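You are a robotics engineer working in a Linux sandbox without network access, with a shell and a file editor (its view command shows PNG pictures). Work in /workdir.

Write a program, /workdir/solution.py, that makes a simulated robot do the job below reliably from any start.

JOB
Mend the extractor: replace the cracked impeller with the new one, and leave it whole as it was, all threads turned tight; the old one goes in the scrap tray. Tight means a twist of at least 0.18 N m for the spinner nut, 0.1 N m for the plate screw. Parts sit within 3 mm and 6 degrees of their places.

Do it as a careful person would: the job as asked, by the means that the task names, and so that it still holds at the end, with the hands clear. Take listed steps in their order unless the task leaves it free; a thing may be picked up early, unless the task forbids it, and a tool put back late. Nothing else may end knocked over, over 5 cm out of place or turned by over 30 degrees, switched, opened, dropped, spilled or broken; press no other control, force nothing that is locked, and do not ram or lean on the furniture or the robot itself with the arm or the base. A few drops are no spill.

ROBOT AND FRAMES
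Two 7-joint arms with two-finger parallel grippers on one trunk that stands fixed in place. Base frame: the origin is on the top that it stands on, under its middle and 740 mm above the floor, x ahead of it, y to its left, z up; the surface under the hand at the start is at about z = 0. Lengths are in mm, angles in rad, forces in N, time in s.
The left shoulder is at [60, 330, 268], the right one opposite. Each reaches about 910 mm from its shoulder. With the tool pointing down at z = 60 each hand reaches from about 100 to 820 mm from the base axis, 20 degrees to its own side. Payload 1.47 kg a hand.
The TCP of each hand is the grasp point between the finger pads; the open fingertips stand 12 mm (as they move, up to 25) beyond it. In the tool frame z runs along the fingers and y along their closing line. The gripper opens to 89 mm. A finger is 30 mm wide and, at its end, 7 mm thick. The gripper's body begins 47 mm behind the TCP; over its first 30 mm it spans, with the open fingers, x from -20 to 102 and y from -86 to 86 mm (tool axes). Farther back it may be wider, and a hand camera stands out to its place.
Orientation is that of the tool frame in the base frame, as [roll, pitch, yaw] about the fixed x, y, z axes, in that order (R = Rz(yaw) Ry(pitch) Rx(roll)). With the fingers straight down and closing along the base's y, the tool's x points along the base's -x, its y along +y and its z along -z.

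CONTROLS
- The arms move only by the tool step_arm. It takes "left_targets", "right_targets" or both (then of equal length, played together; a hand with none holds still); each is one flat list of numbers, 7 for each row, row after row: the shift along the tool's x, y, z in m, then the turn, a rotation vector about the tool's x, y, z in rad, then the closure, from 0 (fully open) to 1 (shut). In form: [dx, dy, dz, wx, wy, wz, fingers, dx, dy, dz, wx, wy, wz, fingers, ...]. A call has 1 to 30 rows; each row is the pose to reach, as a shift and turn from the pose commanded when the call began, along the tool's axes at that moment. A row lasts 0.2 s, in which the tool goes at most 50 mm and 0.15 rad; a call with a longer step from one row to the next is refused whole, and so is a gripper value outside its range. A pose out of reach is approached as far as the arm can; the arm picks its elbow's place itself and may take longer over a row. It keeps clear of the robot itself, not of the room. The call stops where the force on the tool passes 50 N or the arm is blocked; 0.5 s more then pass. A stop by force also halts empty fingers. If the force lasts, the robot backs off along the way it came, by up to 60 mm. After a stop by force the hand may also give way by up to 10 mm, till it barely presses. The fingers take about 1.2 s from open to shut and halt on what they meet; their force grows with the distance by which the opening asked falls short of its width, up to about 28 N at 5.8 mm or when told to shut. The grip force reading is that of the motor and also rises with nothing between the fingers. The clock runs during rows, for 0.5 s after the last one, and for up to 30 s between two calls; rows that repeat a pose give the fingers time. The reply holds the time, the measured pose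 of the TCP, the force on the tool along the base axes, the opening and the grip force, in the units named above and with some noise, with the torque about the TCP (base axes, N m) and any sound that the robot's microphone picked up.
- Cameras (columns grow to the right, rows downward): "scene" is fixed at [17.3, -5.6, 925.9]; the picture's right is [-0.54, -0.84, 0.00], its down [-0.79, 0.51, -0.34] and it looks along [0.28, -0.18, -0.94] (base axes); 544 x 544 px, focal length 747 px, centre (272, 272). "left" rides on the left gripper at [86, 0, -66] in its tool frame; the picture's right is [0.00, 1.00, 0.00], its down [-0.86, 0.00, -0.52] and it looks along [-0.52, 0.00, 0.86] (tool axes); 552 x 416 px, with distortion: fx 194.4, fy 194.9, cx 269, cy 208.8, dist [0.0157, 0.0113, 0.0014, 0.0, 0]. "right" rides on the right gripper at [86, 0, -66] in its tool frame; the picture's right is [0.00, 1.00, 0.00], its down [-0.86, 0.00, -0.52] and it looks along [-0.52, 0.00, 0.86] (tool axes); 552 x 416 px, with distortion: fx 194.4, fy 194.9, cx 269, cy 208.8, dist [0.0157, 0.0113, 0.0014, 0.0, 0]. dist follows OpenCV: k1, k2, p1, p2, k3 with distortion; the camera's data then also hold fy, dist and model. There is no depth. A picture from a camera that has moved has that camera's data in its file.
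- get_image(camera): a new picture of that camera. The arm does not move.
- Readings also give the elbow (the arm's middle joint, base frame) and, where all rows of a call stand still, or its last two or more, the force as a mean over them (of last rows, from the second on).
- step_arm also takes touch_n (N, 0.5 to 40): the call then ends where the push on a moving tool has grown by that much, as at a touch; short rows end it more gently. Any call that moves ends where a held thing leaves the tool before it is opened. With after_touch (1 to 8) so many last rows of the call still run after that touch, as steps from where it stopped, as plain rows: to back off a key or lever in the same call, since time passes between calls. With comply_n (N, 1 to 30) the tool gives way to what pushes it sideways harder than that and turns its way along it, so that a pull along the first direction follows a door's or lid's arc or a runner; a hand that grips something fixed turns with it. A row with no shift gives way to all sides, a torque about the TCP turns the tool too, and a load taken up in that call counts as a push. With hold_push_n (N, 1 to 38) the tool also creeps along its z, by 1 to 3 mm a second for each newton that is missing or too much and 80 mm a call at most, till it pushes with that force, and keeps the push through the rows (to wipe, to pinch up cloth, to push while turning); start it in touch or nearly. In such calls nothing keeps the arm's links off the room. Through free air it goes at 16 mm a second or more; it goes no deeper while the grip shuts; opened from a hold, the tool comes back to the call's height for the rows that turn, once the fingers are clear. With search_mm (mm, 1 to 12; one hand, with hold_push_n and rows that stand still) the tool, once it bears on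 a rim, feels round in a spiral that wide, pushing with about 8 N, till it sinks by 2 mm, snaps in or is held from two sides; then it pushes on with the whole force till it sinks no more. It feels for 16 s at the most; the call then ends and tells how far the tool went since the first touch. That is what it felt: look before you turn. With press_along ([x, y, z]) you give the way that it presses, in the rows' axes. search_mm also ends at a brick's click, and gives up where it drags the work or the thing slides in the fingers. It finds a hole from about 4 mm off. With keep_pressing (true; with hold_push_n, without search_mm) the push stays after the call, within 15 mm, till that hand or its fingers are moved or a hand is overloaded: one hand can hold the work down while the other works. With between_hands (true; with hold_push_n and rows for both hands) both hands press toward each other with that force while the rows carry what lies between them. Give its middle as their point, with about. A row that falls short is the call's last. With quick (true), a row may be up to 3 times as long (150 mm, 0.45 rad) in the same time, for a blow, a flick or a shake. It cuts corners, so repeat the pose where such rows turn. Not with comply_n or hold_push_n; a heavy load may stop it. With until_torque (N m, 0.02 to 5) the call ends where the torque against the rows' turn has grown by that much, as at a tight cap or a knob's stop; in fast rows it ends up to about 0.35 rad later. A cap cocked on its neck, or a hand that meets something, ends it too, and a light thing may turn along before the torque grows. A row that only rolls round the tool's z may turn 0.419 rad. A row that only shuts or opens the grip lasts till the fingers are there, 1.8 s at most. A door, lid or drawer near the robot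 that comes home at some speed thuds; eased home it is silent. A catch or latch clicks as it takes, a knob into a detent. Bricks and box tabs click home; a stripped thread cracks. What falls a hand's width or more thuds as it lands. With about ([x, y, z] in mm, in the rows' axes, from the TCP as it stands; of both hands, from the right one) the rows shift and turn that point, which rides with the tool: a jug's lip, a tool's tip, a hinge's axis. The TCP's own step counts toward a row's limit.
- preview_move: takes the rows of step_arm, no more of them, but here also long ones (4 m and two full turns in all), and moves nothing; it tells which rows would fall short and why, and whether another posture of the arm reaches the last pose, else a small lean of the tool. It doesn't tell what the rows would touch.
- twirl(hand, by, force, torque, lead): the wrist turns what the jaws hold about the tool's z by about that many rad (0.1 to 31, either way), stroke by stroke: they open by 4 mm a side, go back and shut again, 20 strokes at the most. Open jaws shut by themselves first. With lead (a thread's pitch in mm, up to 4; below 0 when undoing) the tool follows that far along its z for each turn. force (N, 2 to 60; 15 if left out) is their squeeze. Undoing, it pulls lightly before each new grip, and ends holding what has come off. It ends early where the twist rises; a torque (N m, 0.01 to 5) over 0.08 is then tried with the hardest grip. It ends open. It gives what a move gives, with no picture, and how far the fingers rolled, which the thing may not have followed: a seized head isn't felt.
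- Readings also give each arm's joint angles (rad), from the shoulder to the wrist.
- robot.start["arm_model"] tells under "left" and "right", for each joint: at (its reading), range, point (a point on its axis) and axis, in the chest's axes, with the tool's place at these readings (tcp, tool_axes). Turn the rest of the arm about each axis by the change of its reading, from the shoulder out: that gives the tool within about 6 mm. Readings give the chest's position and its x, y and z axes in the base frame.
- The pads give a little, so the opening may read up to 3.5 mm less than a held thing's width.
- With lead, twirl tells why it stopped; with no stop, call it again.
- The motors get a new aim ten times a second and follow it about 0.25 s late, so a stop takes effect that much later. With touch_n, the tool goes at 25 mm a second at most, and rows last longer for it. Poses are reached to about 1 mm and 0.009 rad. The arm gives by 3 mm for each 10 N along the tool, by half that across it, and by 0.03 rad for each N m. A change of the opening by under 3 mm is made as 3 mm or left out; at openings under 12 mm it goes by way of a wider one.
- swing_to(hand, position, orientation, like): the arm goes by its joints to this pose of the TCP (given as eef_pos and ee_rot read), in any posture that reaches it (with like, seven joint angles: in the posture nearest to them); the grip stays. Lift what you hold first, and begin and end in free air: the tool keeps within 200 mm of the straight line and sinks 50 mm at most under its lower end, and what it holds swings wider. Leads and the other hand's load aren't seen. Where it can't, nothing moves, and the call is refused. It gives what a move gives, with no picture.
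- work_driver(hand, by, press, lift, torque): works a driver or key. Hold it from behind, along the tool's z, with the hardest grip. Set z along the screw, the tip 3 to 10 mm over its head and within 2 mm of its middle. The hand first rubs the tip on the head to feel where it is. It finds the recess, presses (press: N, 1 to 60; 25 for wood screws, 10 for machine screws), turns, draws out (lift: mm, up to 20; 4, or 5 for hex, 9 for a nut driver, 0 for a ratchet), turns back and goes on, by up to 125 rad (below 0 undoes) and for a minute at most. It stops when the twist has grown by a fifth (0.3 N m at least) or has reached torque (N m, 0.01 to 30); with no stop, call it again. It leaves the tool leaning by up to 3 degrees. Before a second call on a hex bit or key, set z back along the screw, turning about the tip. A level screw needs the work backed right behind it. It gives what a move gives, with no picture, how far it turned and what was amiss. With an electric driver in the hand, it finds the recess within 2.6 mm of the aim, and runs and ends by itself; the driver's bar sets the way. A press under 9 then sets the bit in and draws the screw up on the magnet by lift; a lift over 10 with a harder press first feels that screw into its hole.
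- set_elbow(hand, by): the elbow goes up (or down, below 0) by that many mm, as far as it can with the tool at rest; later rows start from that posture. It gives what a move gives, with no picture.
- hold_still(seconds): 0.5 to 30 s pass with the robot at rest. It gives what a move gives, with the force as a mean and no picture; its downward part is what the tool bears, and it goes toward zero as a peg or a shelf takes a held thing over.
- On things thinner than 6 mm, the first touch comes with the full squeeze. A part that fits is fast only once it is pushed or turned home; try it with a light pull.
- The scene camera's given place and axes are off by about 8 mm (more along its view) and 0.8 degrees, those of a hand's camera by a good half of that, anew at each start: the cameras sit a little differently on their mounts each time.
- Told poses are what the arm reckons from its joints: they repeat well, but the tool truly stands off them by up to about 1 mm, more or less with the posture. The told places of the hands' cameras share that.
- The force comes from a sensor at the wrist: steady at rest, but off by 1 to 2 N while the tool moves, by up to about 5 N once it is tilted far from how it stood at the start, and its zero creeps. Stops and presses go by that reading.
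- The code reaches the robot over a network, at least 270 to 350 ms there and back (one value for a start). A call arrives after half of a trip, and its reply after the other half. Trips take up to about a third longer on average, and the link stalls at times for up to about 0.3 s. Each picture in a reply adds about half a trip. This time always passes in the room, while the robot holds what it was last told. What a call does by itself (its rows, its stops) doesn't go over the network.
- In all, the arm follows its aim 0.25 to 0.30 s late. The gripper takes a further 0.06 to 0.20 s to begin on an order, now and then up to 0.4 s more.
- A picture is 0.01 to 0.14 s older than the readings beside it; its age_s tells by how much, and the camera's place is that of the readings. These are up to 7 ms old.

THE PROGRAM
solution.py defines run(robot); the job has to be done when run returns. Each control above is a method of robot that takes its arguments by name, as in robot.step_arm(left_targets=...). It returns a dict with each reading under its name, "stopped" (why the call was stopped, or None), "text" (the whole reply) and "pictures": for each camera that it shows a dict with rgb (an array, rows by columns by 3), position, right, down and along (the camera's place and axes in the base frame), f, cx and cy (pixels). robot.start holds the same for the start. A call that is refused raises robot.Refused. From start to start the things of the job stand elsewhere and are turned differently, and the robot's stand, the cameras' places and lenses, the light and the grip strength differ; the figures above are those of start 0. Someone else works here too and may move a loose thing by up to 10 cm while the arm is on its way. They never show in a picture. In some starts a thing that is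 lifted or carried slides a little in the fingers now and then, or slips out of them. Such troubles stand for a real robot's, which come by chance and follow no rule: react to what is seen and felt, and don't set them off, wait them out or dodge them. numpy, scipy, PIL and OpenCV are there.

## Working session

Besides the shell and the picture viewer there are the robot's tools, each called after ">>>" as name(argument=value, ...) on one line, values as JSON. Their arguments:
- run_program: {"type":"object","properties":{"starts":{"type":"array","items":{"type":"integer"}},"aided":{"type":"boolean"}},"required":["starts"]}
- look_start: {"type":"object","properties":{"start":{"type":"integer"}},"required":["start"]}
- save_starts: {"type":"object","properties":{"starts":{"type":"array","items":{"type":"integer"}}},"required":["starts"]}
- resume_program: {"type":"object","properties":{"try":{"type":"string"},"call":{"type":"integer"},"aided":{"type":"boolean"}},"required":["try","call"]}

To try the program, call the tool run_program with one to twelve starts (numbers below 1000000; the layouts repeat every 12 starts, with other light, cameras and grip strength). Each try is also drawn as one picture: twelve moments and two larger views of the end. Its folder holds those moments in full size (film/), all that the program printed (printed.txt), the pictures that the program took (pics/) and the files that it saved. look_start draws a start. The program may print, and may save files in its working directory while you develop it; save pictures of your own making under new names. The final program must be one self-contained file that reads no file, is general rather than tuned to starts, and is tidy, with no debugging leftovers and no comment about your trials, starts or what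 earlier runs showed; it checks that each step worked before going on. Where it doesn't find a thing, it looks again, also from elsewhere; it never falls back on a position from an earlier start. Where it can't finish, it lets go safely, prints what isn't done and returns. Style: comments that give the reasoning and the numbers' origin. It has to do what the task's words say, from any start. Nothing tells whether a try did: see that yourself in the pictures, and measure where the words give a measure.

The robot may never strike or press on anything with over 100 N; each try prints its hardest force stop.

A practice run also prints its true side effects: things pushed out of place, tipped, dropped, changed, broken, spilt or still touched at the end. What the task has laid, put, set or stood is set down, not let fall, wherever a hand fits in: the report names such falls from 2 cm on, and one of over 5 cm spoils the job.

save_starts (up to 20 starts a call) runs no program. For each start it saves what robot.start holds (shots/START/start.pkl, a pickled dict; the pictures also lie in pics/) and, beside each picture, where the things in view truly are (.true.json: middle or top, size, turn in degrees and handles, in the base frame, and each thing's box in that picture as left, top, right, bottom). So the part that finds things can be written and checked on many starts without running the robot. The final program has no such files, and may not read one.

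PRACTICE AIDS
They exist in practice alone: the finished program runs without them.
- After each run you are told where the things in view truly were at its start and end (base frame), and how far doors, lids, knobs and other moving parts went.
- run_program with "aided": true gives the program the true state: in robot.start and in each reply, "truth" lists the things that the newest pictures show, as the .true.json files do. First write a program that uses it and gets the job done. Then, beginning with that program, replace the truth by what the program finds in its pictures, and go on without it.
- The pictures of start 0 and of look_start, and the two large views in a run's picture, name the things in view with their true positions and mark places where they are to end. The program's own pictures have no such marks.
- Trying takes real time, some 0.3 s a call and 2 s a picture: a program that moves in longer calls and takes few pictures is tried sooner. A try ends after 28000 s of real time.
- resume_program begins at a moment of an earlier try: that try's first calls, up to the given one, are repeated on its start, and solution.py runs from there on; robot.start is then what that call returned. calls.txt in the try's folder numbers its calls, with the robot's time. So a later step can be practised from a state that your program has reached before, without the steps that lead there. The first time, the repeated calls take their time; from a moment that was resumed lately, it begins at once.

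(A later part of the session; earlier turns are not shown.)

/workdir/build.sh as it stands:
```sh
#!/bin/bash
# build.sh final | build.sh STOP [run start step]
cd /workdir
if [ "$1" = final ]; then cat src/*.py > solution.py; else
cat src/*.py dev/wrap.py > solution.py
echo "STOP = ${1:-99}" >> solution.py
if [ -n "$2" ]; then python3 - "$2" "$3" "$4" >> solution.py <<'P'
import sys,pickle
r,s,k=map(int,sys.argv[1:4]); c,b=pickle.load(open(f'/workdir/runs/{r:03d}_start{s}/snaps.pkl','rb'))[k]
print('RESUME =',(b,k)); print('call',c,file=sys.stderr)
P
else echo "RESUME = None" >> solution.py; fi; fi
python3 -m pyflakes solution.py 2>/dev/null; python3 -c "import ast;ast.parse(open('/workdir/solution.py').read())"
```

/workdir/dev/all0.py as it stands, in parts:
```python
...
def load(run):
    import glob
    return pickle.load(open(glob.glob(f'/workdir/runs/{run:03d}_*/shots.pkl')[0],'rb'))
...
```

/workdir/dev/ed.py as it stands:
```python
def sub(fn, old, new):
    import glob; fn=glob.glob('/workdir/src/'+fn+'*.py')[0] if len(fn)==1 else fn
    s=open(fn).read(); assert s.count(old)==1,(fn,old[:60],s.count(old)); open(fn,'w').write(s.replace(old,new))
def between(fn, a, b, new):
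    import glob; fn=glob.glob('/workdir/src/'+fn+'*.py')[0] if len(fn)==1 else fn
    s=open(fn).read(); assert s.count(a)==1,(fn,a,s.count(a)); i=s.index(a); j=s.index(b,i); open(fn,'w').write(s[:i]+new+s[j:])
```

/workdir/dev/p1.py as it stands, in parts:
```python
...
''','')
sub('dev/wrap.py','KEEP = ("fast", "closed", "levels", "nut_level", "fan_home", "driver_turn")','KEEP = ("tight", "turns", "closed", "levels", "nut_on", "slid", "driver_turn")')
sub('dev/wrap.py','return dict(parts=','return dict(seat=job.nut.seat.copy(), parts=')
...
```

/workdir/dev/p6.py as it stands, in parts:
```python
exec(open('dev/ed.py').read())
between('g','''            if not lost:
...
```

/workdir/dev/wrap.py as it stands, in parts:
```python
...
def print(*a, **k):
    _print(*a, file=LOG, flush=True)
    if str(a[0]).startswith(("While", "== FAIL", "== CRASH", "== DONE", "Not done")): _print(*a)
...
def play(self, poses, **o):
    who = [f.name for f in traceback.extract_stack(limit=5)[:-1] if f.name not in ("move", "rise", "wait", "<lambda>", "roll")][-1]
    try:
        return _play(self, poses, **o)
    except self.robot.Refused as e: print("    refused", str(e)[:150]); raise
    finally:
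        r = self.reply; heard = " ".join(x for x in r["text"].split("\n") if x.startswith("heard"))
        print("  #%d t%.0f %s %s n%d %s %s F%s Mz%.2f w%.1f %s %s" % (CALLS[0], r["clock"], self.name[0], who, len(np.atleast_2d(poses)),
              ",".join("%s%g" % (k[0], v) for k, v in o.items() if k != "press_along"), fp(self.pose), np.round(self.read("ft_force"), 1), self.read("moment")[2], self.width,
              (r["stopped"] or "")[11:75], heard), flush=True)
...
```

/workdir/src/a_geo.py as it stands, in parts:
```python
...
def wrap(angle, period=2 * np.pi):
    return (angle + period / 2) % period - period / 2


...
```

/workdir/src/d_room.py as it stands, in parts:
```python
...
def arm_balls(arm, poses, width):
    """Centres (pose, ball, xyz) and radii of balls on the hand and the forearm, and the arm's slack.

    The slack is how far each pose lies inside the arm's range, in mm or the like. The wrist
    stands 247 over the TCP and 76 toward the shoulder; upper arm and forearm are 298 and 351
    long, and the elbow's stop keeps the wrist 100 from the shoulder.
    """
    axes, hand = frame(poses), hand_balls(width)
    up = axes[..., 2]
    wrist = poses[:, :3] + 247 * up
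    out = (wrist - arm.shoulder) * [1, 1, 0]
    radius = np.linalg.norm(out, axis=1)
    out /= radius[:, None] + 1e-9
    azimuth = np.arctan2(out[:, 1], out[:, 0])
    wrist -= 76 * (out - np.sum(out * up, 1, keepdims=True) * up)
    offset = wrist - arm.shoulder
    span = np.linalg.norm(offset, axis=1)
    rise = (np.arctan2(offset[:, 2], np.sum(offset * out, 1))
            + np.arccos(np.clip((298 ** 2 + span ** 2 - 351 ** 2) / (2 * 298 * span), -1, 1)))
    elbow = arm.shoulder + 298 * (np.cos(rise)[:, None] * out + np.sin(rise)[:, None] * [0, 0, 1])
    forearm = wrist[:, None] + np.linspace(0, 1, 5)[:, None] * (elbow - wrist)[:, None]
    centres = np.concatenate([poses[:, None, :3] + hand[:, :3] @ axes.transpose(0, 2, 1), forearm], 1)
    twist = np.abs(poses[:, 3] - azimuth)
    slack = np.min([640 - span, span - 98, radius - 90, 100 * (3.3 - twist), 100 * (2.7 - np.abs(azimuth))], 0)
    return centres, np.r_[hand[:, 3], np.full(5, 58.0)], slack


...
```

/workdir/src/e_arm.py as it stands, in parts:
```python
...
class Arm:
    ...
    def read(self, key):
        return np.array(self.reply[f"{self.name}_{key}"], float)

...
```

```bash
cd /workdir && python3 - <<'P'
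import pickle,glob,numpy as np
f=sorted(glob.glob('shots/*/start.pkl'))[0]; s=pickle.load(open(f,'rb'))
for a in ('left','right'):
    m=s['arm_model'][a]; print(a,np.degrees(m['range']).round(0).tolist()); print(np.round(m['point']).tolist()); print(np.round(m['axis'],2).tolist()); print(np.round(m['at'],2))
P
for s in 48 49 50 51 52 53 54 55 56 57 58 59; do echo "-- $s"; grep -E "^== |^While" runs/035_start$s/log.txt | cut -c1-130 | tail -5; done
```

```text
left [[-175.0, 175.0], [-116.0, 118.0], [-175.0, 175.0], [-3.0, 181.0], [-175.0, 175.0], [-95.0, 178.0], [-175.0, 175.0]]
[[60.0, 330.0, 0.0], [60.0, 330.0, 0.0], [109.0, 296.0, 287.0], [147.0, 261.0, 276.0], [406.0, 23.0, 269.0], [406.0, 23.0, 269.0], [461.0, -28.0, 172.0]]
[[0.0, 0.0, -1.0], [0.57, 0.82, 0.0], [-0.17, 0.12, -0.98], [0.68, 0.74, -0.03], [-0.71, 0.66, 0.24], [0.68, 0.73, 0.0], [-0.0, -0.0, 1.0]]
[ 0.61  0.21  0.13  1.61 -0.03  1.33 -2.39]
right [[-175.0, 175.0], [-116.0, 118.0], [-175.0, 175.0], [-3.0, 181.0], [-175.0, 175.0], [-95.0, 178.0], [-175.0, 175.0]]
[[60.0, -330.0, 0.0], [60.0, -330.0, 0.0], [1.0, -225.0, 267.0], [42.0, -252.0, 287.0], [320.0, -466.0, 272.0], [320.0, -466.0, 272.0], [378.0, -515.0, 175.0]]
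[[0.0, 0.0, 1.0], [0.87, 0.49, 0.0], [-0.2, 0.36, 0.91], [0.6, 0.78, -0.18], [0.74, -0.62, -0.26], [0.64, 0.77, 0.0], [-0.0, 0.0, -1.0]]
[-1.06 -0.42  0.44  2.22  0.18  1.31  2.44]
-- 48
While undoing the plate screws: the driver sticks in its stand.
== STEP 4 taking off the plate at call 378 cpu 17
While taking off the plate: left hand: stopped in row 6 (left hand): the held thing left the tool; the commanded pose is now the m
While freeing the hands: the left hand has no way back to its rest.
== FAILED taking off the plate
-- 49
== STEP 6 putting the cracked impeller in the tray at call 308 cpu 16
While putting the cracked impeller in the tray: no hand can reach the old impeller.
While putting the cracked impeller in the tray: no hand can reach the old impeller.
While putting the cracked impeller in the tray: no hand can reach the old impeller.
== FAILED putting the cracked impeller in the tray
-- 50
== STEP 8 tightening the spinner nut at call 364 cpu 15
While tightening the spinner nut: the spinner nut doesn't catch its thread.
While tightening the spinner nut: the spinner nut doesn't catch its thread.
While tightening the spinner nut: the spinner nut doesn't catch its thread.
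== FAILED tightening the spinner nut
-- 51
== STEP 4 taking off the plate at call 245 cpu 14
== STEP 5 taking off the spinner nut at call 262 cpu 14
While taking off the spinner nut: left hand: stopped in row 2 (left hand): the force on the tool passed its limit at 162 N (the re
While freeing the hands: left hand: stopped in row 3 (left hand): the force on the tool passed its limit at 109 N (the readings ar
== FAILED taking off the spinner nut
-- 52
== STEP 6 putting the cracked impeller in the tray at call 364 cpu 16
While putting the cracked impeller in the tray: no hand can reach the old impeller.
While putting the cracked impeller in the tray: no hand can reach the old impeller.
While putting the cracked impeller in the tray: no hand can reach the old impeller.
== FAILED putting the cracked impeller in the tray
-- 53
== STEP 6 putting the cracked impeller in the tray at call 294 cpu 14
While putting the cracked impeller in the tray: no hand can reach the old impeller.
While putting the cracked impeller in the tray: no hand can reach the old impeller.
While putting the cracked impeller in the tray: no hand can reach the old impeller.
== FAILED putting the cracked impeller in the tray
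-- 54
== STEP 6 putting the cracked impeller in the tray at call 296 cpu 14
While putting the cracked impeller in the tray: no hand can reach the old impeller.
While putting the cracked impeller in the tray: no hand can reach the old impeller.
While putting the cracked impeller in the tray: no hand can reach the old impeller.
== FAILED putting the cracked impeller in the tray
-- 55
While undoing the plate screws: a plate screw doesn't come out.
== STEP 4 taking off the plate at call 499 cpu 19
While taking off the plate: there is no free spot for the plate.
While freeing the hands: there is no free spot for the plate.
== FAILED taking off the plate
-- 56
== STEP 6 putting the cracked impeller in the tray at call 296 cpu 14
While putting the cracked impeller in the tray: no hand can reach the old impeller.
While putting the cracked impeller in the tray: no hand can reach the old impeller.
While putting the cracked impeller in the tray: no hand can reach the old impeller.
== FAILED putting the cracked impeller in the tray
-- 57
== STEP 4 taking off the plate at call 203 cpu 13
While taking off the plate: the plate doesn't come free.
While taking off the plate: the plate doesn't come free.
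While taking off the plate: the plate doesn't come free.
== FAILED taking off the plate
-- 58
== STEP 3 undoing the plate screws at call 80 cpu 11
While undoing the plate screws: no hand can reach the driver.
While undoing the plate screws: no hand can reach the driver.
While undoing the plate screws: no hand can reach the driver.
== FAILED undoing the plate screws
-- 59
== STEP 3 undoing the plate screws at call 71 cpu 11
== STEP 4 taking off the plate at call 268 cpu 15
While taking off the plate: there is no free spot for the plate.
While freeing the hands: there is no free spot for the plate.
== FAILED taking off the plate
```

```bash
cd /workdir && python3 - <<'P'
exec(open('dev/ed.py').read())
sub('d',"slack = np.min([640 - span, span - 98, radius - 90, 100 * (3.3 - twist), 100 * (2.7 - np.abs(azimuth))], 0)",
 "slack = np.min([640 - span, span - 150, 100 * (2.7 - rise), 100 * (3.3 - twist), 100 * (2.7 - np.abs(azimuth))], 0)")
sub('d',"""long, and the elbow's stop keeps the wrist 100 from the shoulder.""","""long. With the wrist under 150 from the shoulder the elbow is at its stop, and the arm then
    swings it out sideways, where these balls no longer tell where it is.""")
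s=open('dev/wrap.py').read()
s=s.replace('''"  #%d t%.0f %s %s n%d %s %s F%s Mz%.2f w%.1f %s %s"''','''"  #%d t%.0f %s %s n%d %s %s F%s Mz%.2f w%.1f J%d/%d/%d %s %s"''').replace('''self.read("moment")[2], self.width,''','''self.read("moment")[2], self.width, *np.degrees(self.read("joint angles")[1:4]),''')
open('dev/wrap.py','w').write(s)
P
(timeout 550 python3 dev/dry.py 35 48 49 50 51 52 53 > /tmp/d1 2>&1 &  timeout 550 python3 dev/dry.py 35 54 55 56 57 58 59 > /tmp/d2 2>&1; wait); cat /tmp/d1 /tmp/d2
```

```text
48 0 ok cpu 4 gri:l @320,160 dri:r q3 q3 pla:l @420,340 nut:l @340,-40 old:l(0.12) new:l nut:l pla:l dri:r q3 q3 gri:l
49 1 ok cpu 9 slide20,0 gri:l gri:r @460,-580 dri:r(0.30) q3 q3 pla:l @320,260 nut:l @320,-200 old:r(0.12) new:r(0.12) nut:l pla:l dri:r(0.30) q3 q3 gri:r slide-20,0 gri:l
50 2 ok cpu 5 gri:r @500,-380 dri:r(0.30) q2 q3 pla:r @220,240 nut:r @300,0 old:r new:r nut:r pla:r dri:r(0.30) q2 q3 gri:r
51 3 ok cpu 5 gri:l @400,80 dri:r(0.30) q2 q3 pla:l @320,300 nut:l @320,-220 old:r(0.12) new:l nut:l pla:l dri:r(0.30) q2 q3 gri:l
52 4 ok cpu 6 gri:r @300,160 dri:l q3 q3 pla:l @200,540 nut:r @340,-220 old:r(0.12) new:r(0.22) nut:r pla:l dri:l q3 q3 gri:l
53 5 ok cpu 5 gri:l @300,180 dri:r(0.15) q3 q3 pla:r @400,-520 nut:r @260,-560 old:l(0.12) new:r nut:r pla:r dri:r(0.15) q3 q3 gri:r
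54 6 ok cpu 5 gri:r @360,200 dri:r(0.15) q3 q3 pla:r @360,-500 nut:r @180,120 old:r(0.12) new:r nut:r pla:r dri:r(0.15) q3 q3 gri:r
55 7 ok cpu 8 slide100,-40 gri:l(0.20) gri:l @280,440 dri:l q3 q3 pla:r @320,-300 nut:l @420,340 old:r new:l(0.12) nut:l pla:r dri:l q3 q3 gri:l slide-100,40 gri:l(0.20)
56 8 ok cpu 5 gri:r @140,140 dri:r(0.15) q3 q3 pla:l @400,220 nut:r @300,-260 old:r(0.12) new:l nut:r pla:l dri:r(0.15) q3 q3 gri:r
57 9 ok cpu 5 gri:l @400,480 dri:l q3 q3 pla:l @100,580 nut:l @300,220 old:r new:l(0.22) nut:l pla:l dri:l q3 q3 gri:l
58 10 ok cpu 9 slide80,0 gri:r(0.20) gri:l @300,80 dri:r(0.45) q2 q3 pla:l @320,300 nut:l @440,80 old:l new:l nut:l pla:l dri:r(0.45) q2 q3 gri:l slide-80,0 gri:r(0.20)
59 11 ok cpu 5 gri:r @220,180 dri:r(0.15) q2 q3 pla:l @380,340 nut:l @300,-20 old:r(0.12) new:l nut:l pla:l dri:r(0.15) q2 q3 gri:r
```

```bash
cd /workdir && python3 - <<'P'
exec(open('dev/ed.py').read())
sub('d',"slack = np.min([640 - span, span - 150, 100 * (2.7 - rise), 100 * (3.3 - twist), 100 * (2.7 - np.abs(azimuth))], 0)",
 "slack = np.min([640 - span, 2 * (span - 150), 600 * (2.66 - rise), 100 * (3.3 - twist), 100 * (2.7 - np.abs(azimuth))], 0)")
P
(timeout 550 python3 dev/dry.py 35 48 49 50 51 52 53 > /tmp/d1 2>&1 &  timeout 550 python3 dev/dry.py 35 54 55 56 57 58 59 > /tmp/d2 2>&1; wait); cat /tmp/d1 /tmp/d2; for s in 48 49 50 51 52 53 54 55 56 57 59; do echo -n "$s "; awk '/STEP 3/{f=1} f&&/fetch/{print; exit}' runs/035_start$s/log.txt | cut -c1-100; done
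```

```text
48 0 ok cpu 4 gri:l @320,160 dri:r q3 q3 pla:l @420,340 nut:r @340,-60 old:l(0.12) new:l nut:l pla:l dri:r q3 q3 gri:l
49 1 ok cpu 5 gri:r @460,-580 dri:r(0.15) q3 q3 pla:l @320,260 nut:l @300,-200 old:r(0.12) new:r(0.12) nut:l pla:l dri:r(0.15) q3 q3 gri:r
50 2 ok cpu 5 gri:r @500,-380 dri:r(0.30) q3 q3 pla:r @220,240 nut:r @300,0 old:r new:r nut:r pla:r dri:r(0.30) q3 q3 gri:r
51 3 ok cpu 5 gri:r @400,80 dri:r(0.30) q2 q3 pla:l @300,260 nut:l @320,-220 old:r(0.12) new:l nut:l pla:l dri:r(0.30) q2 q3 gri:r
52 4 ok cpu 6 gri:r @300,160 dri:l q3 q3 pla:l @200,540 nut:r @340,-220 old:r(0.12) new:r(0.22) nut:r pla:l dri:l q3 q3 gri:l
53 5 ok cpu 5 gri:l @300,180 dri:r q3 q3 pla:r @400,-520 nut:r @260,-560 old:l(0.12) new:r nut:r pla:r dri:r q3 q3 gri:r
54 6 ok cpu 5 gri:r @360,200 dri:r(0.15) q3 q3 pla:r @360,-500 nut:r @180,120 old:r new:r nut:r pla:r dri:r(0.15) q3 q3 gri:r
55 7 ok cpu 8 slide100,-40 gri:l(0.20) gri:l @280,440 dri:l q3 q3 pla:l @480,420 nut:l @200,-220 old:r new:l(0.12) nut:l pla:l dri:l q3 q3 gri:l slide-100,40 gri:l(0.20)
56 8 ok cpu 5 gri:r @140,140 dri:r q3 q3 pla:r @400,-540 nut:r @300,-260 old:r(0.12) new:l nut:r pla:r dri:r q3 q3 gri:r
57 9 ok cpu 4 gri:l @400,480 dri:l q3 q3 pla:l @100,580 nut:l @300,220 old:l new:l(0.22) nut:l pla:l dri:l q3 q3 gri:l
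58 10 ok cpu 8 slide80,0 gri:r(0.20) gri:l @300,80 dri:r(0.30) q2 q3 pla:l @300,300 nut:l @440,80 old:l new:l nut:l pla:l dri:r(0.30) q2 q3 gri:l slide-80,0 gri:r(0.20)
59 11 ok cpu 5 gri:r @220,180 dri:r(0.15) q2 q3 pla:l @380,340 nut:l @300,-20 old:r(0.12) new:l nut:l pla:l dri:r(0.15) q2 q3 gri:r
48   #81 t145 r fetch n14 t5 (93.8 -510.0 183.5 y-120.5 l-0.0,-0.1) F[-0.2  0.2  0.1] Mz0.00 w54.7  
49   #89 t173 r fetch n14 t5 (133.7 -462.0 185.2 y-82.0 l1.1,-8.8) F[0.  0.7 0.5] Mz-0.01 w55.3  
50   #78 t142 r fetch n14 t5 (114.1 -421.3 187.7 y-89.2 l0.1,-17.3) F[ 0.6  0.3 -0.3] Mz0.01 w54.4  
51   #81 t155 r fetch n14 t5 (58.1 -456.0 187.5 y-60.9 l8.3,-15.1) F[-0.3 -0.1 -0.3] Mz-0.01 w55.1  
52   #82 t155 l fetch n14 t5 (293.1 346.1 183.2 y31.6 l-0.0,-0.1) F[ 0.1 -0.2  0. ] Mz0.02 w55.2  
53   #77 t134 r fetch n14 t5 (194.4 -431.5 185.4 y4.5 l8.5,0.6) F[-0.3  0.1 -0.5] Mz0.01 w54.4  
54   #79 t147 r fetch n14 t5 (197.0 -416.6 186.0 y-3.8 l8.8,-0.9) F[ 0.8 -0.3  0.4] Mz0.00 w55.4  
55   #82 t171 l fetch n14 t5 (54.8 -104.9 188.5 y36.9 l13.6,10.5) F[-0.1 -0.1  0. ] Mz0.01 w55.0  
56   #78 t151 r fetch n14 t5 (42.4 -500.4 184.6 y-76.4 l0.1,-0.1) F[0.2 0.1 0. ] Mz0.00 w55.3  
57   #82 t147 l fetch n14 t5 (131.6 -101.7 183.3 y-2.6 l-0.2,0.0) F[-0.2  0.5 -0.5] Mz-0.01 w54.9  
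59   #79 t146 r fetch n14 t5 (120.1 -480.9 185.0 y-81.8 l1.2,-8.4) F[0.4 0.6 0.2] Mz0.01 w54.9  
```

```bash
cd /workdir && ./build.sh 99 && wc -l solution.py
```

```text
1843 solution.py
```

>>> run_program(starts=[72,73,74,75,76,77,78,79,80,81,82,83], aided=true)

```text
start 72: the program ran to its end; ended at 1510 s after 836 calls; force stops 0; side effects: xf nut is still touched; picture: runs/039_start72/film.png
truly, at the start (base frame, mm): fan housing middle [237.0, -176.0, 31.0], turned -102.0 degrees; new impeller middle [190.0, 25.0, 17.0], turned -106.0 degrees; inlet plate middle [220.0, -173.0, 59.0], turned -102.0 degrees; spinner nut middle [220.0, -173.0, 52.0], turned -102.0 degrees; plate screw middle [233.0, -113.0, 51.0], turned -102.0 degrees; fan grille middle [220.0, -173.0, 73.0], turned -102.0 degrees; cracked impeller middle [220.0, -173.0, 29.0], turned -102.0 degrees; scrap tray top [234.0, -389.0, 4.0], turned -109.0 degrees; fan leaflet middle [525.0, -156.0, 133.0], turned -93.0 degrees; scrap tray middle [234.0, -389.0, 15.0], turned -109.0 degrees; screwdriver stand middle [53.0, -524.0, 43.0], turned -121.0 degrees
truly, at the end (base frame, mm): fan housing middle [320.0, -335.0, 342.0], turned -109.0 degrees; new impeller middle [304.0, -329.0, 341.0], turned -126.0 degrees; inlet plate middle [305.0, -328.0, 371.0], turned -109.0 degrees; spinner nut middle [305.0, -329.0, 364.0], turned 22.0 degrees; plate screw middle [333.0, -264.0, 370.0], turned 88.0 degrees; plate screw middle [316.0, -280.0, 371.0], turned -127.0 degrees; fan grille middle [320.0, 159.0, 16.0], turned -33.0 degrees; cracked impeller middle [232.0, -375.0, 21.0], turned 115.0 degrees; scrap tray top [234.0, -393.0, 4.0], turned -107.0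 degrees; cross screwdriver middle [92.0, -514.0, 114.0], turned -127.0 degrees; scrap tray middle [234.0, -393.0, 15.0], turned -107.0 degrees; fan leaflet middle [525.0, -156.0, 133.0], turned -93.0 degrees
While tightening the spinner nut: the spinner nut doesn't go tight.
While tightening the spinner nut: there is no room to turn the nut.
While putting on the plate: the plate doesn't go into its place.
While putting on the plate: the plate doesn't come free.
While freeing the hands: right hand: stopped in row 3 (right hand): the held thing left the tool; the commanded pose is now the measured one.
While putting on the plate: the fingers don't get hold of the plate.
While putting on the plate: right hand: stopped in row 1 (right hand): the held thing left the tool; the commanded pose is now the measured one.
== FAILED putting on the plate

start 73: the program ran to its end; ended at 767 s after 377 calls; force stops 0; side effects: none; picture: runs/039_start73/film.png
truly, at the start (base frame, mm): fan housing middle [175.0, -135.0, 31.0], turned -29.0 degrees; new impeller middle [182.0, 126.0, 17.0], turned -155.0 degrees; inlet plate middle [167.0, -150.0, 59.0], turned -29.0 degrees; spinner nut middle [167.0, -150.0, 52.0], turned -29.0 degrees; fan grille middle [167.0, -150.0, 73.0], turned -29.0 degrees; cracked impeller middle [167.0, -150.0, 29.0], turned -29.0 degrees; scrap tray top [322.0, -402.0, 4.0], turned -68.0 degrees; fan leaflet middle [492.0, -60.0, 133.0], turned -77.0 degrees; scrap tray middle [322.0, -402.0, 15.0], turned -68.0 degrees; screwdriver stand middle [111.0, -503.0, 43.0], turned -85.0 degrees
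truly, at the end (base frame, mm): fan housing middle [169.0, -90.0, 31.0], turned 10.0 degrees; new impeller middle [182.0, 126.0, 17.0], turned -155.0 degrees; inlet plate middle [172.0, -107.0, 59.0], turned 10.0 degrees; spinner nut middle [172.0, -107.0, 52.0], turned 10.0 degrees; plate screw middle [112.0, -117.0, 57.0], turned -141.0 degrees; plate screw middle [230.0, -98.0, 58.0], turned -44.0 degrees; fan grille middle [440.0, -601.0, 16.0], turned -64.0 degrees; cracked impeller middle [172.0, -107.0, 29.0], turned 10.0 degrees; scrap tray top [322.0, -402.0, 4.0], turned -68.0 degrees; cross screwdriver middle [138.0, -470.0, 114.0], turned -95.0 degrees; scrap tray middle [322.0, -402.0, 15.0], turned -68.0 degrees; screwdriver stand middle [113.0, -502.0, 43.0], turned -84.0 degrees; fan leaflet middle [492.0, -60.0, 133.0], turned -77.0 degrees
While taking off the plate: the plate doesn't come free.
While taking off the plate: the driver's tip and the screw are not where they should be.
While taking off the plate: the driver's tip and the screw are not where they should be.
While taking off the plate: the driver's tip and the screw are not where they should be.
== FAILED taking off the plate

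start 74: the program ran to its end; ended at 1705 s after 813 calls; force stops 0; side effects: none; picture: runs/039_start74/film.png
truly, at the start (base frame, mm): fan housing middle [193.0, -96.0, 31.0], turned -77.0 degrees; new impeller middle [158.0, 90.0, 17.0], turned -149.0 degrees; inlet plate middle [176.0, -100.0, 59.0], turned -77.0 degrees; fan grille middle [176.0, -100.0, 73.0], turned -77.0 degrees; cracked impeller middle [176.0, -100.0, 29.0], turned -77.0 degrees; scrap tray top [313.0, -310.0, 4.0], turned -108.0 degrees; fan leaflet middle [460.0, 16.0, 133.0], turned -94.0 degrees; scrap tray middle [313.0, -310.0, 15.0], turned -108.0 degrees
truly, at the end (base frame, mm): fan housing middle [184.0, -207.0, 31.0], turned 99.0 degrees; new impeller middle [201.0, -204.0, 29.0], turned 20.0 degrees; inlet plate middle [201.0, -205.0, 59.0], turned 99.0 degrees; spinner nut middle [201.0, -205.0, 52.0], turned -87.0 degrees; plate screw middle [210.0, -265.0, 57.0], turned -69.0 degrees; fan grille middle [201.0, -205.0, 73.0], turned -82.0 degrees; cracked impeller middle [304.0, -359.0, 21.0], turned -106.0 degrees; scrap tray top [300.0, -378.0, 4.0], turned -78.0 degrees; cross screwdriver middle [113.0, -429.0, 114.0], turned -82.0 degrees; scrap tray middle [300.0, -378.0, 15.0], turned -78.0 degrees; screwdriver stand middle [87.0, -458.0, 43.0], turned -90.0 degrees
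== DONE

start 75: the program ran to its end; ended at 2645 s after 1361 calls; force stops 0; side effects: none; picture: runs/039_start75/film.png
truly, at the start (base frame, mm): fan housing middle [184.0, -141.0, 31.0], turned -97.0 degrees; new impeller middle [214.0, 71.0, 17.0], turned 61.0 degrees; inlet plate middle [167.0, -139.0, 59.0], turned -97.0 degrees; spinner nut middle [167.0, -139.0, 52.0], turned -97.0 degrees; fan grille middle [167.0, -139.0, 73.0], turned -97.0 degrees; cracked impeller middle [167.0, -139.0, 29.0], turned -97.0 degrees; scrap tray top [239.0, -436.0, 4.0], turned -75.0 degrees; fan leaflet middle [496.0, -272.0, 133.0], turned -79.0 degrees; scrap tray middle [239.0, -436.0, 15.0], turned -75.0 degrees; cross screwdriver middle [61.0, -460.0, 114.0], turned -66.0 degrees; screwdriver stand middle [51.0, -499.0, 43.0], turned -61.0 degrees
truly, at the end (base frame, mm): fan housing middle [168.0, -134.0, 31.0], turned -118.0 degrees; new impeller middle [153.0, -126.0, 29.0], turned 33.0 degrees; inlet plate middle [153.0, -126.0, 59.0], turned -118.0 degrees; spinner nut middle [153.0, -126.0, 52.0], turned 93.0 degrees; plate screw middle [182.0, -72.0, 51.0], turned -146.0 degrees; plate screw middle [124.0, -180.0, 51.0], turned -161.0 degrees; fan grille middle [153.0, -126.0, 73.0], turned -118.0 degrees; cracked impeller middle [252.0, -452.0, 21.0], turned 179.0 degrees; scrap tray top [239.0, -436.0, 4.0], turned -75.0 degrees; fan leaflet middle [496.0, -272.0, 133.0], turned -79.0 degrees; cross screwdriver middle [61.0, -461.0, 114.0], turned -55.0 degrees; scrap tray middle [239.0, -436.0, 15.0], turned -75.0 degrees
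While tightening the spinner nut: the spinner nut doesn't go tight.
While tightening the spinner nut: the spinner nut doesn't go tight.
While tightening the spinner nut: left hand: a pose was out of reach.
While snapping on the grille: right hand: stopped in row 10 (right hand): the held thing left the tool; the commanded pose is now the measured one.
== DONE

start 76: the program ran to its end; ended at 1665 s after 892 calls; force stops 0; side effects: none; picture: runs/039_start76/film.png
truly, at the start (base frame, mm): fan housing middle [241.0, -50.0, 31.0], turned 51.0 degrees; new impeller middle [10.0, -165.0, 17.0], turned -151.0 degrees; inlet plate middle [255.0, -61.0, 59.0], turned 51.0 degrees; spinner nut middle [255.0, -61.0, 52.0], turned 51.0 degrees; fan grille middle [255.0, -61.0, 73.0], turned 51.0 degrees; cracked impeller middle [255.0, -61.0, 29.0], turned 51.0 degrees; scrap tray top [126.0, 174.0, 4.0], turned 95.0 degrees; cross screwdriver middle [292.0, 350.0, 114.0], turned 117.0 degrees
truly, at the end (base frame, mm): fan housing middle [238.0, -52.0, 31.0], turned 55.0 degrees; new impeller middle [252.0, -62.0, 29.0], turned 153.0 degrees; inlet plate middle [253.0, -62.0, 59.0], turned 55.0 degrees; spinner nut middle [252.0, -62.0, 52.0], turned -110.0 degrees; plate screw middle [218.0, -112.0, 51.0], turned -130.0 degrees; plate screw middle [287.0, -12.0, 51.0], turned -177.0 degrees; fan grille middle [385.0, 216.0, 16.0], turned 148.0 degrees; cracked impeller middle [122.0, 167.0, 21.0], turned -38.0 degrees; scrap tray top [127.0, 188.0, 4.0], turned 102.0 degrees; cross screwdriver middle [290.0, 346.0, 114.0], turned 118.0 degrees; screwdriver stand middle [298.0, 386.0, 43.0], turned 121.0 degrees; scrap tray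 middle [127.0, 188.0, 15.0], turned 102.0 degrees
While snapping on the grille: no hand can reach the grille.
While snapping on the grille: no hand can reach the grille.
While snapping on the grille: no hand can reach the grille.
While snapping on the grille: no hand can reach the grille.
== FAILED snapping on the grille

start 77: the program ran to its end; ended at 190 s after 117 calls; force stops 0; side effects: xf driver stand was pushed out of place; xf driver is still touched; picture: runs/039_start77/film.png
truly, at the start (base frame, mm): fan housing middle [230.0, -57.0, 31.0], turned -110.0 degrees; new impeller middle [121.0, 131.0, 17.0], turned 90.0 degrees; inlet plate middle [214.0, -51.0, 59.0], turned -110.0 degrees; fan grille middle [214.0, -51.0, 73.0], turned -110.0 degrees; cracked impeller middle [214.0, -51.0, 29.0], turned -110.0 degrees; scrap tray top [241.0, -305.0, 4.0], turned -89.0 degrees; fan leaflet middle [483.0, -150.0, 133.0], turned -94.0 degrees; cross screwdriver middle [196.0, -435.0, 114.0], turned -89.0 degrees; screwdriver stand middle [172.0, -467.0, 43.0], turned -84.0 degrees
truly, at the end (base frame, mm): fan housing middle [236.0, -12.0, 31.0], turned -98.0 degrees; new impeller middle [121.0, 131.0, 17.0], turned 90.0 degrees; inlet plate middle [219.0, -10.0, 59.0], turned -98.0 degrees; spinner nut middle [219.0, -10.0, 52.0], turned -98.0 degrees; plate screw middle [228.0, 51.0, 51.0], turned -98.0 degrees; plate screw middle [210.0, -70.0, 51.0], turned -98.0 degrees; fan grille middle [299.0, 180.0, 16.0], turned -61.0 degrees; cracked impeller middle [219.0, -10.0, 29.0], turned -98.0 degrees; scrap tray top [284.0, -176.0, 4.0], turned -98.0 degrees; cross screwdriver middle [248.0, -285.0, 182.0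], turned -33.0 degrees; screwdriver stand middle [200.0, -305.0, 43.0], turned -95.0 degrees; scrap tray middle [284.0, -176.0, 15.0], turned -98.0 degrees; fan leaflet middle [483.0, -150.0, 133.0], turned -94.0 degrees
While undoing the plate screws: the driver is not in the hand as it should be.
While freeing the hands: the driver is not in the hand as it should be.
While freeing the hands: the driver is not in the hand as it should be.
While freeing the hands: the driver is not in the hand as it should be.
== FAILED undoing the plate screws

start 78: the program ran to its end; ended at 1977 s after 1117 calls; force stops 0; side effects: none; picture: runs/039_start78/film.png
truly, at the start (base frame, mm): fan housing middle [185.0, -31.0, 31.0], turned -36.0 degrees; new impeller middle [210.0, 236.0, 17.0], turned -103.0 degrees; inlet plate middle [175.0, -45.0, 59.0], turned -36.0 degrees; fan grille middle [175.0, -45.0, 73.0], turned -36.0 degrees; cracked impeller middle [175.0, -45.0, 29.0], turned -36.0 degrees; scrap tray top [270.0, -271.0, 4.0], turned -83.0 degrees; fan leaflet middle [495.0, -136.0, 133.0], turned -89.0 degrees; cross screwdriver middle [198.0, -421.0, 114.0], turned -98.0 degrees; scrap tray middle [270.0, -271.0, 15.0], turned -83.0 degrees
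truly, at the end (base frame, mm): fan housing middle [177.0, -26.0, 31.0], turned -30.0 degrees; new impeller middle [169.0, -40.0, 29.0], turned -109.0 degrees; inlet plate middle [169.0, -40.0, 59.0], turned -29.0 degrees; spinner nut middle [169.0, -41.0, 52.0], turned -150.0 degrees; plate screw middle [113.0, -11.0, 58.0], turned 107.0 degrees; plate screw middle [222.0, -71.0, 51.0], turned 164.0 degrees; fan grille middle [361.0, 200.0, 16.0], turned -91.0 degrees; cracked impeller middle [278.0, -252.0, 21.0], turned -89.0 degrees; scrap tray top [270.0, -271.0, 4.0], turned -83.0 degrees; cross screwdriver middle [198.0, -418.0, 114.0], turned -87.0 degrees; scrap tray middle [270.0, -271.0, 15.0], turned -83.0 degrees; screwdriver stand middle [170.0, -446.0, 43.0], turned -92.0 degrees; fan leaflet middle [495.0, -136.0, 133.0], turned -89.0 degrees
While tightening the spinner nut: the spinner nut doesn't go tight.
While tightening the plate screws: the driver's tip and the screw are not where they should be.
While tightening the plate screws: the driver's tip and the screw are not where they should be.
While tightening the plate screws: the driver's tip and the screw are not where they should be.
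While tightening the plate screws: the driver's tip and the screw are not where they should be.
== FAILED tightening the plate screws

start 79: the program ran to its end; ended at 1593 s after 836 calls; force stops 2, the hardest at 54 N; side effects: xf housing is still touched; picture: runs/039_start79/film.png
truly, at the start (base frame, mm): fan housing middle [84.0, 159.0, 31.0], turned -96.0 degrees; new impeller middle [265.0, 260.0, 17.0], turned -82.0 degrees; inlet plate middle [67.0, 160.0, 59.0], turned -96.0 degrees; fan grille middle [67.0, 160.0, 73.0], turned -96.0 degrees; cracked impeller middle [67.0, 160.0, 29.0], turned -96.0 degrees; scrap tray top [276.0, -66.0, 4.0], turned -104.0 degrees; fan leaflet middle [486.0, 38.0, 133.0], turned -94.0 degrees; scrap tray middle [276.0, -66.0, 15.0], turned -104.0 degrees
truly, at the end (base frame, mm): fan housing middle [144.0, 17.0, 31.0], turned 97.0 degrees; new impeller middle [161.0, 18.0, 29.0], turned 15.0 degrees; inlet plate middle [162.0, 18.0, 59.0], turned 97.0 degrees; spinner nut middle [161.0, 19.0, 52.0], turned -2.0 degrees; plate screw middle [168.0, -42.0, 57.0], turned 103.0 degrees; plate screw middle [154.0, 79.0, 51.0], turned -123.0 degrees; fan grille middle [162.0, 19.0, 75.0], turned -84.0 degrees; cracked impeller middle [277.0, -189.0, 21.0], turned -101.0 degrees; scrap tray top [266.0, -181.0, 4.0], turned -69.0 degrees; scrap tray middle [266.0, -181.0, 15.0], turned -69.0 degrees; cross screwdriver middle [58.0, -104.0, 114.0], turned -59.0 degrees
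While sliding the fan back: left hand: stopped in row 8 (left hand): the force on the tool passed its limit at 51 N (the readings are from after the stop); the commanded pose is now the measured one.
While sliding the fan back: the fan is not back where it stood.
While sliding the fan back: the fan is not back where it stood.
While sliding the fan back: right hand: stopped in row 9 (right hand): the force on the tool passed its limit at 54 N (the readings are from after the stop); the commanded pose is now the measured one.
== FAILED sliding the fan back

start 80: the program ran to its end; ended at 2004 s after 1151 calls; force stops 0; side effects: none; picture: runs/039_start80/film.png
truly, at the start (base frame, mm): fan housing middle [204.0, -123.0, 31.0], turned -44.0 degrees; new impeller middle [289.0, 82.0, 17.0], turned 147.0 degrees; inlet plate middle [192.0, -135.0, 59.0], turned -44.0 degrees; spinner nut middle [192.0, -135.0, 52.0], turned -44.0 degrees; plate screw middle [235.0, -178.0, 51.0], turned -44.0 degrees; fan grille middle [192.0, -135.0, 73.0], turned -44.0 degrees; cracked impeller middle [192.0, -135.0, 29.0], turned -44.0 degrees; scrap tray top [233.0, -438.0, 4.0], turned -102.0 degrees; fan leaflet middle [504.0, -170.0, 133.0], turned -93.0 degrees; scrap tray middle [233.0, -438.0, 15.0], turned -102.0 degrees; cross screwdriver middle [44.0, -508.0, 114.0], turned -84.0 degrees
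truly, at the end (base frame, mm): fan housing middle [181.0, -172.0, 31.0], turned 27.0 degrees; new impeller middle [189.0, -188.0, 29.0], turned -163.0 degrees; inlet plate middle [189.0, -188.0, 59.0], turned 27.0 degrees; spinner nut middle [189.0, -188.0, 52.0], turned 150.0 degrees; fan grille middle [189.0, -188.0, 73.0], turned -63.0 degrees; cracked impeller middle [239.0, -455.0, 21.0], turned -134.0 degrees; scrap tray top [233.0, -438.0, 4.0], turned -102.0 degrees; fan leaflet middle [509.0, -171.0, 133.0], turned -93.0 degrees; scrap tray middle [233.0, -438.0, 15.0], turned -102.0 degrees; cross screwdriver middle [45.0, -509.0, 114.0], turned -85.0 degrees
While tightening the spinner nut: the spinner nut doesn't go tight.
== DONE

start 81: the program ran to its end; ended at 999 s after 501 calls; force stops 0; side effects: none; picture: runs/039_start81/film.png
truly, at the start (base frame, mm): fan housing middle [191.0, 111.0, 31.0], turned -97.0 degrees; new impeller middle [216.0, 406.0, 17.0], turned -167.0 degrees; inlet plate middle [174.0, 113.0, 59.0], turned -97.0 degrees; fan grille middle [174.0, 113.0, 73.0], turned -97.0 degrees; cracked impeller middle [174.0, 113.0, 29.0], turned -97.0 degrees; scrap tray top [246.0, -119.0, 4.0], turned -90.0 degrees; fan leaflet middle [472.0, 102.0, 133.0], turned -99.0 degrees; scrap tray middle [246.0, -119.0, 15.0], turned -90.0 degrees; cross screwdriver middle [133.0, -106.0, 114.0], turned -97.0 degrees
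truly, at the end (base frame, mm): fan housing middle [229.0, 128.0, 31.0], turned -56.0 degrees; new impeller middle [216.0, 406.0, 17.0], turned -167.0 degrees; inlet plate middle [159.0, 582.0, 7.0], turned 23.0 degrees; spinner nut middle [214.0, 118.0, 52.0], turned -56.0 degrees; plate screw middle [96.0, 568.0, 8.0], turned -116.0 degrees; fan grille middle [381.0, 481.0, 16.0], turned 25.0 degrees; cracked impeller middle [214.0, 118.0, 29.0], turned -56.0 degrees; scrap tray top [246.0, -119.0, 4.0], turned -90.0 degrees; cross screwdriver middle [132.0, -107.0, 114.0], turned -74.0 degrees; fan leaflet middle [472.0, 102.0, 133.0], turned -99.0 degrees; scrap tray middle [246.0, -119.0, 15.0], turned -90.0 degrees
While taking off the plate: the plate doesn't come free.
While taking off the plate: the plate doesn't come free.
While taking off the plate: the driver's tip and the screw are not where they should be.
While taking off the plate: the driver's tip and the screw are not where they should be.
== FAILED taking off the plate

start 82: the program ran to its end; ended at 731 s after 351 calls; force stops 0; side effects: xf plate is still touched; picture: runs/039_start82/film.png
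truly, at the start (base frame, mm): fan housing middle [89.0, -154.0, 31.0], turned -87.0 degrees; new impeller middle [133.0, 2.0, 17.0], turned 165.0 degrees; inlet plate middle [72.0, -155.0, 59.0], turned -87.0 degrees; spinner nut middle [72.0, -155.0, 52.0], turned -87.0 degrees; fan grille middle [72.0, -155.0, 73.0], turned -87.0 degrees; cracked impeller middle [72.0, -155.0, 29.0], turned -87.0 degrees; scrap tray top [227.0, -358.0, 4.0], turned -82.0 degrees; scrap tray middle [227.0, -358.0, 15.0], turned -82.0 degrees; fan leaflet middle [437.0, -250.0, 133.0], turned -85.0 degrees; screwdriver stand middle [43.0, -494.0, 43.0], turned -90.0 degrees
truly, at the end (base frame, mm): fan housing middle [153.0, -149.0, 31.0], turned -72.0 degrees; new impeller middle [133.0, 2.0, 17.0], turned 165.0 degrees; inlet plate middle [300.0, 383.0, 159.0], turned -124.0 degrees; spinner nut middle [137.0, -154.0, 52.0], turned -72.0 degrees; plate screw middle [335.0, 433.0, 148.0], turned 52.0 degrees; plate screw middle [267.0, 331.0, 153.0], turned -92.0 degrees; fan grille middle [299.0, 81.0, 16.0], turned -75.0 degrees; cracked impeller middle [137.0, -154.0, 29.0], turned -72.0 degrees; scrap tray top [227.0, -358.0, 4.0], turned -82.0 degrees; fan leaflet middle [437.0, -250.0, 133.0], turned -85.0 degrees; cross screwdriver middle [70.0, -464.0, 114.0], turned -95.0 degrees; scrap tray middle [227.0, -358.0, 15.0], turned -82.0 degrees
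While taking off the plate: the plate doesn't come free.
While freeing the hands: there is no free spot for the plate.
While freeing the hands: there is no free spot for the plate.
While freeing the hands: there is no free spot for the plate.
== FAILED taking off the plate

start 83: the program ran to its end; ended at 1018 s after 535 calls; force stops 0; side effects: none; picture: runs/039_start83/film.png
truly, at the start (base frame, mm): fan housing middle [231.0, -185.0, 31.0], turned -87.0 degrees; new impeller middle [176.0, 11.0, 17.0], turned 114.0 degrees; inlet plate middle [214.0, -186.0, 59.0], turned -87.0 degrees; spinner nut middle [214.0, -186.0, 52.0], turned -87.0 degrees; plate screw middle [218.0, -247.0, 51.0], turned -87.0 degrees; fan grille middle [214.0, -186.0, 73.0], turned -87.0 degrees; cracked impeller middle [214.0, -186.0, 29.0], turned -87.0 degrees; scrap tray top [271.0, -408.0, 4.0], turned -91.0 degrees; fan leaflet middle [497.0, -119.0, 133.0], turned -84.0 degrees; scrap tray middle [271.0, -408.0, 15.0], turned -91.0 degrees; screwdriver stand middle [98.0, -518.0, 43.0], turned -82.0 degrees
truly, at the end (base frame, mm): fan housing middle [244.0, -161.0, 31.0], turned 13.0 degrees; new impeller middle [176.0, 11.0, 17.0], turned 114.0 degrees; inlet plate middle [248.0, -178.0, 59.0], turned 13.0 degrees; spinner nut middle [248.0, -178.0, 52.0], turned 14.0 degrees; plate screw middle [189.0, -192.0, 57.0], turned 43.0 degrees; plate screw middle [307.0, -164.0, 57.0], turned -120.0 degrees; fan grille middle [219.0, 180.0, 16.0], turned -107.0 degrees; cracked impeller middle [248.0, -178.0, 29.0], turned 13.0 degrees; scrap tray top [271.0, -408.0, 4.0], turned -91.0 degrees; cross screwdriver middle [122.0, -487.0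, 114.0], turned -88.0 degrees; scrap tray middle [271.0, -408.0, 15.0], turned -91.0 degrees; fan leaflet middle [497.0, -119.0, 133.0], turned -84.0 degrees
While taking off the plate: the plate doesn't come free.
While taking off the plate: the plate doesn't come free.
While taking off the plate: the plate doesn't come free.
While taking off the plate: the plate doesn't come free.
== FAILED taking off the plate
```

```bash
cd /workdir; cat dev/e35.py; cat dev/e36.py; for s in 73 83; do echo "=== $s"; grep -nE "^== |^While" runs/039_start$s/log.txt | cut -c1-120; done
```

```text
import h,sys; from h import *
for s in map(int,sys.argv[2:]):
    S=shots(int(sys.argv[1]),s); last={}
    for k,P in enumerate(S):
        seen={}
        for t in P.get('truth') or []:
            if 'centre' not in t or t['name'] in('plate screw',): continue
            c=np.r_[t['centre'],t['yaw'],t['tilt']]
            if t['name'] in ('screwdriver stand','scrap tray','fan housing','new impeller') and (t['name'] not in last or np.abs(c-last[t['name']])[[0,1,2,4]].max()>3):
                if t['name'] in last: print(s,'shot',k,'call',P['call'],'step',P['step'],t['name'],last[t['name']],'->',c)
                last[t['name']]=c
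import re,sys,glob
for f in sorted(glob.glob('/workdir/runs/%03d_start*/log.txt'%int(sys.argv[1]))):
    L=open(f).read().split('\n'); out=[]; off=None; prev=None
    for l in L:
        m=re.match(r'\s+#(\d+) t\d+ \w (\w+) n(\d+) (\S*) \((\S+) (\S+) (\S+) y(\S+) .*Mz(\S+) w',l)
        if m:
            c,who,n,o,x,y,z,yaw,mz=m.groups()
            if who=='gauge_driver' and o=='h5': off=float(z)-56
            if who in('turn_screw','wind') and o.startswith('h') and int(n)>4: out.append('%.1f%s'%(float(z)-off,'' if abs(float(mz))<0.08 else '!(%s #%s)'%(mz,c)))
            if who=='wiggle': out.append('w')
        m=re.search(r'screw x1 \((\S+) (\S+) (\S+) .*true z \[(\S+), (\S+)\]',l)
        if m: out.append('\n    [see %s true %.0f]'%(m.group(3),float(m.group(5)[:-0 or None])-3))
        if 'STEP 4' in l: break
    print(f.split('/')[-2],' '.join(out))
=== 73
1:== STEP 0 finding the things at call 0 cpu 0
68:== STEP 1 taking off the grille at call 46 cpu 14
94:== STEP 2 undoing the plate screws at call 72 cpu 18
267:== STEP 3 taking off the plate at call 222 cpu 20
285:While taking off the plate: the plate doesn't come free.
319:While taking off the plate: the driver's tip and the screw are not where they should be.
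371:While taking off the plate: the driver's tip and the screw are not where they should be.
453:While taking off the plate: the driver's tip and the screw are not where they should be.
480:== FAILED taking off the plate
=== 83
1:== STEP 0 finding the things at call 0 cpu 0
68:== STEP 1 taking off the grille at call 46 cpu 15
94:== STEP 2 undoing the plate screws at call 72 cpu 19
324:== STEP 3 taking off the plate at call 266 cpu 22
340:While taking off the plate: the plate doesn't come free.
451:While taking off the plate: the plate doesn't come free.
558:While taking off the plate: the plate doesn't come free.
670:While taking off the plate: the plate doesn't come free.
678:== FAILED taking off the plate
```

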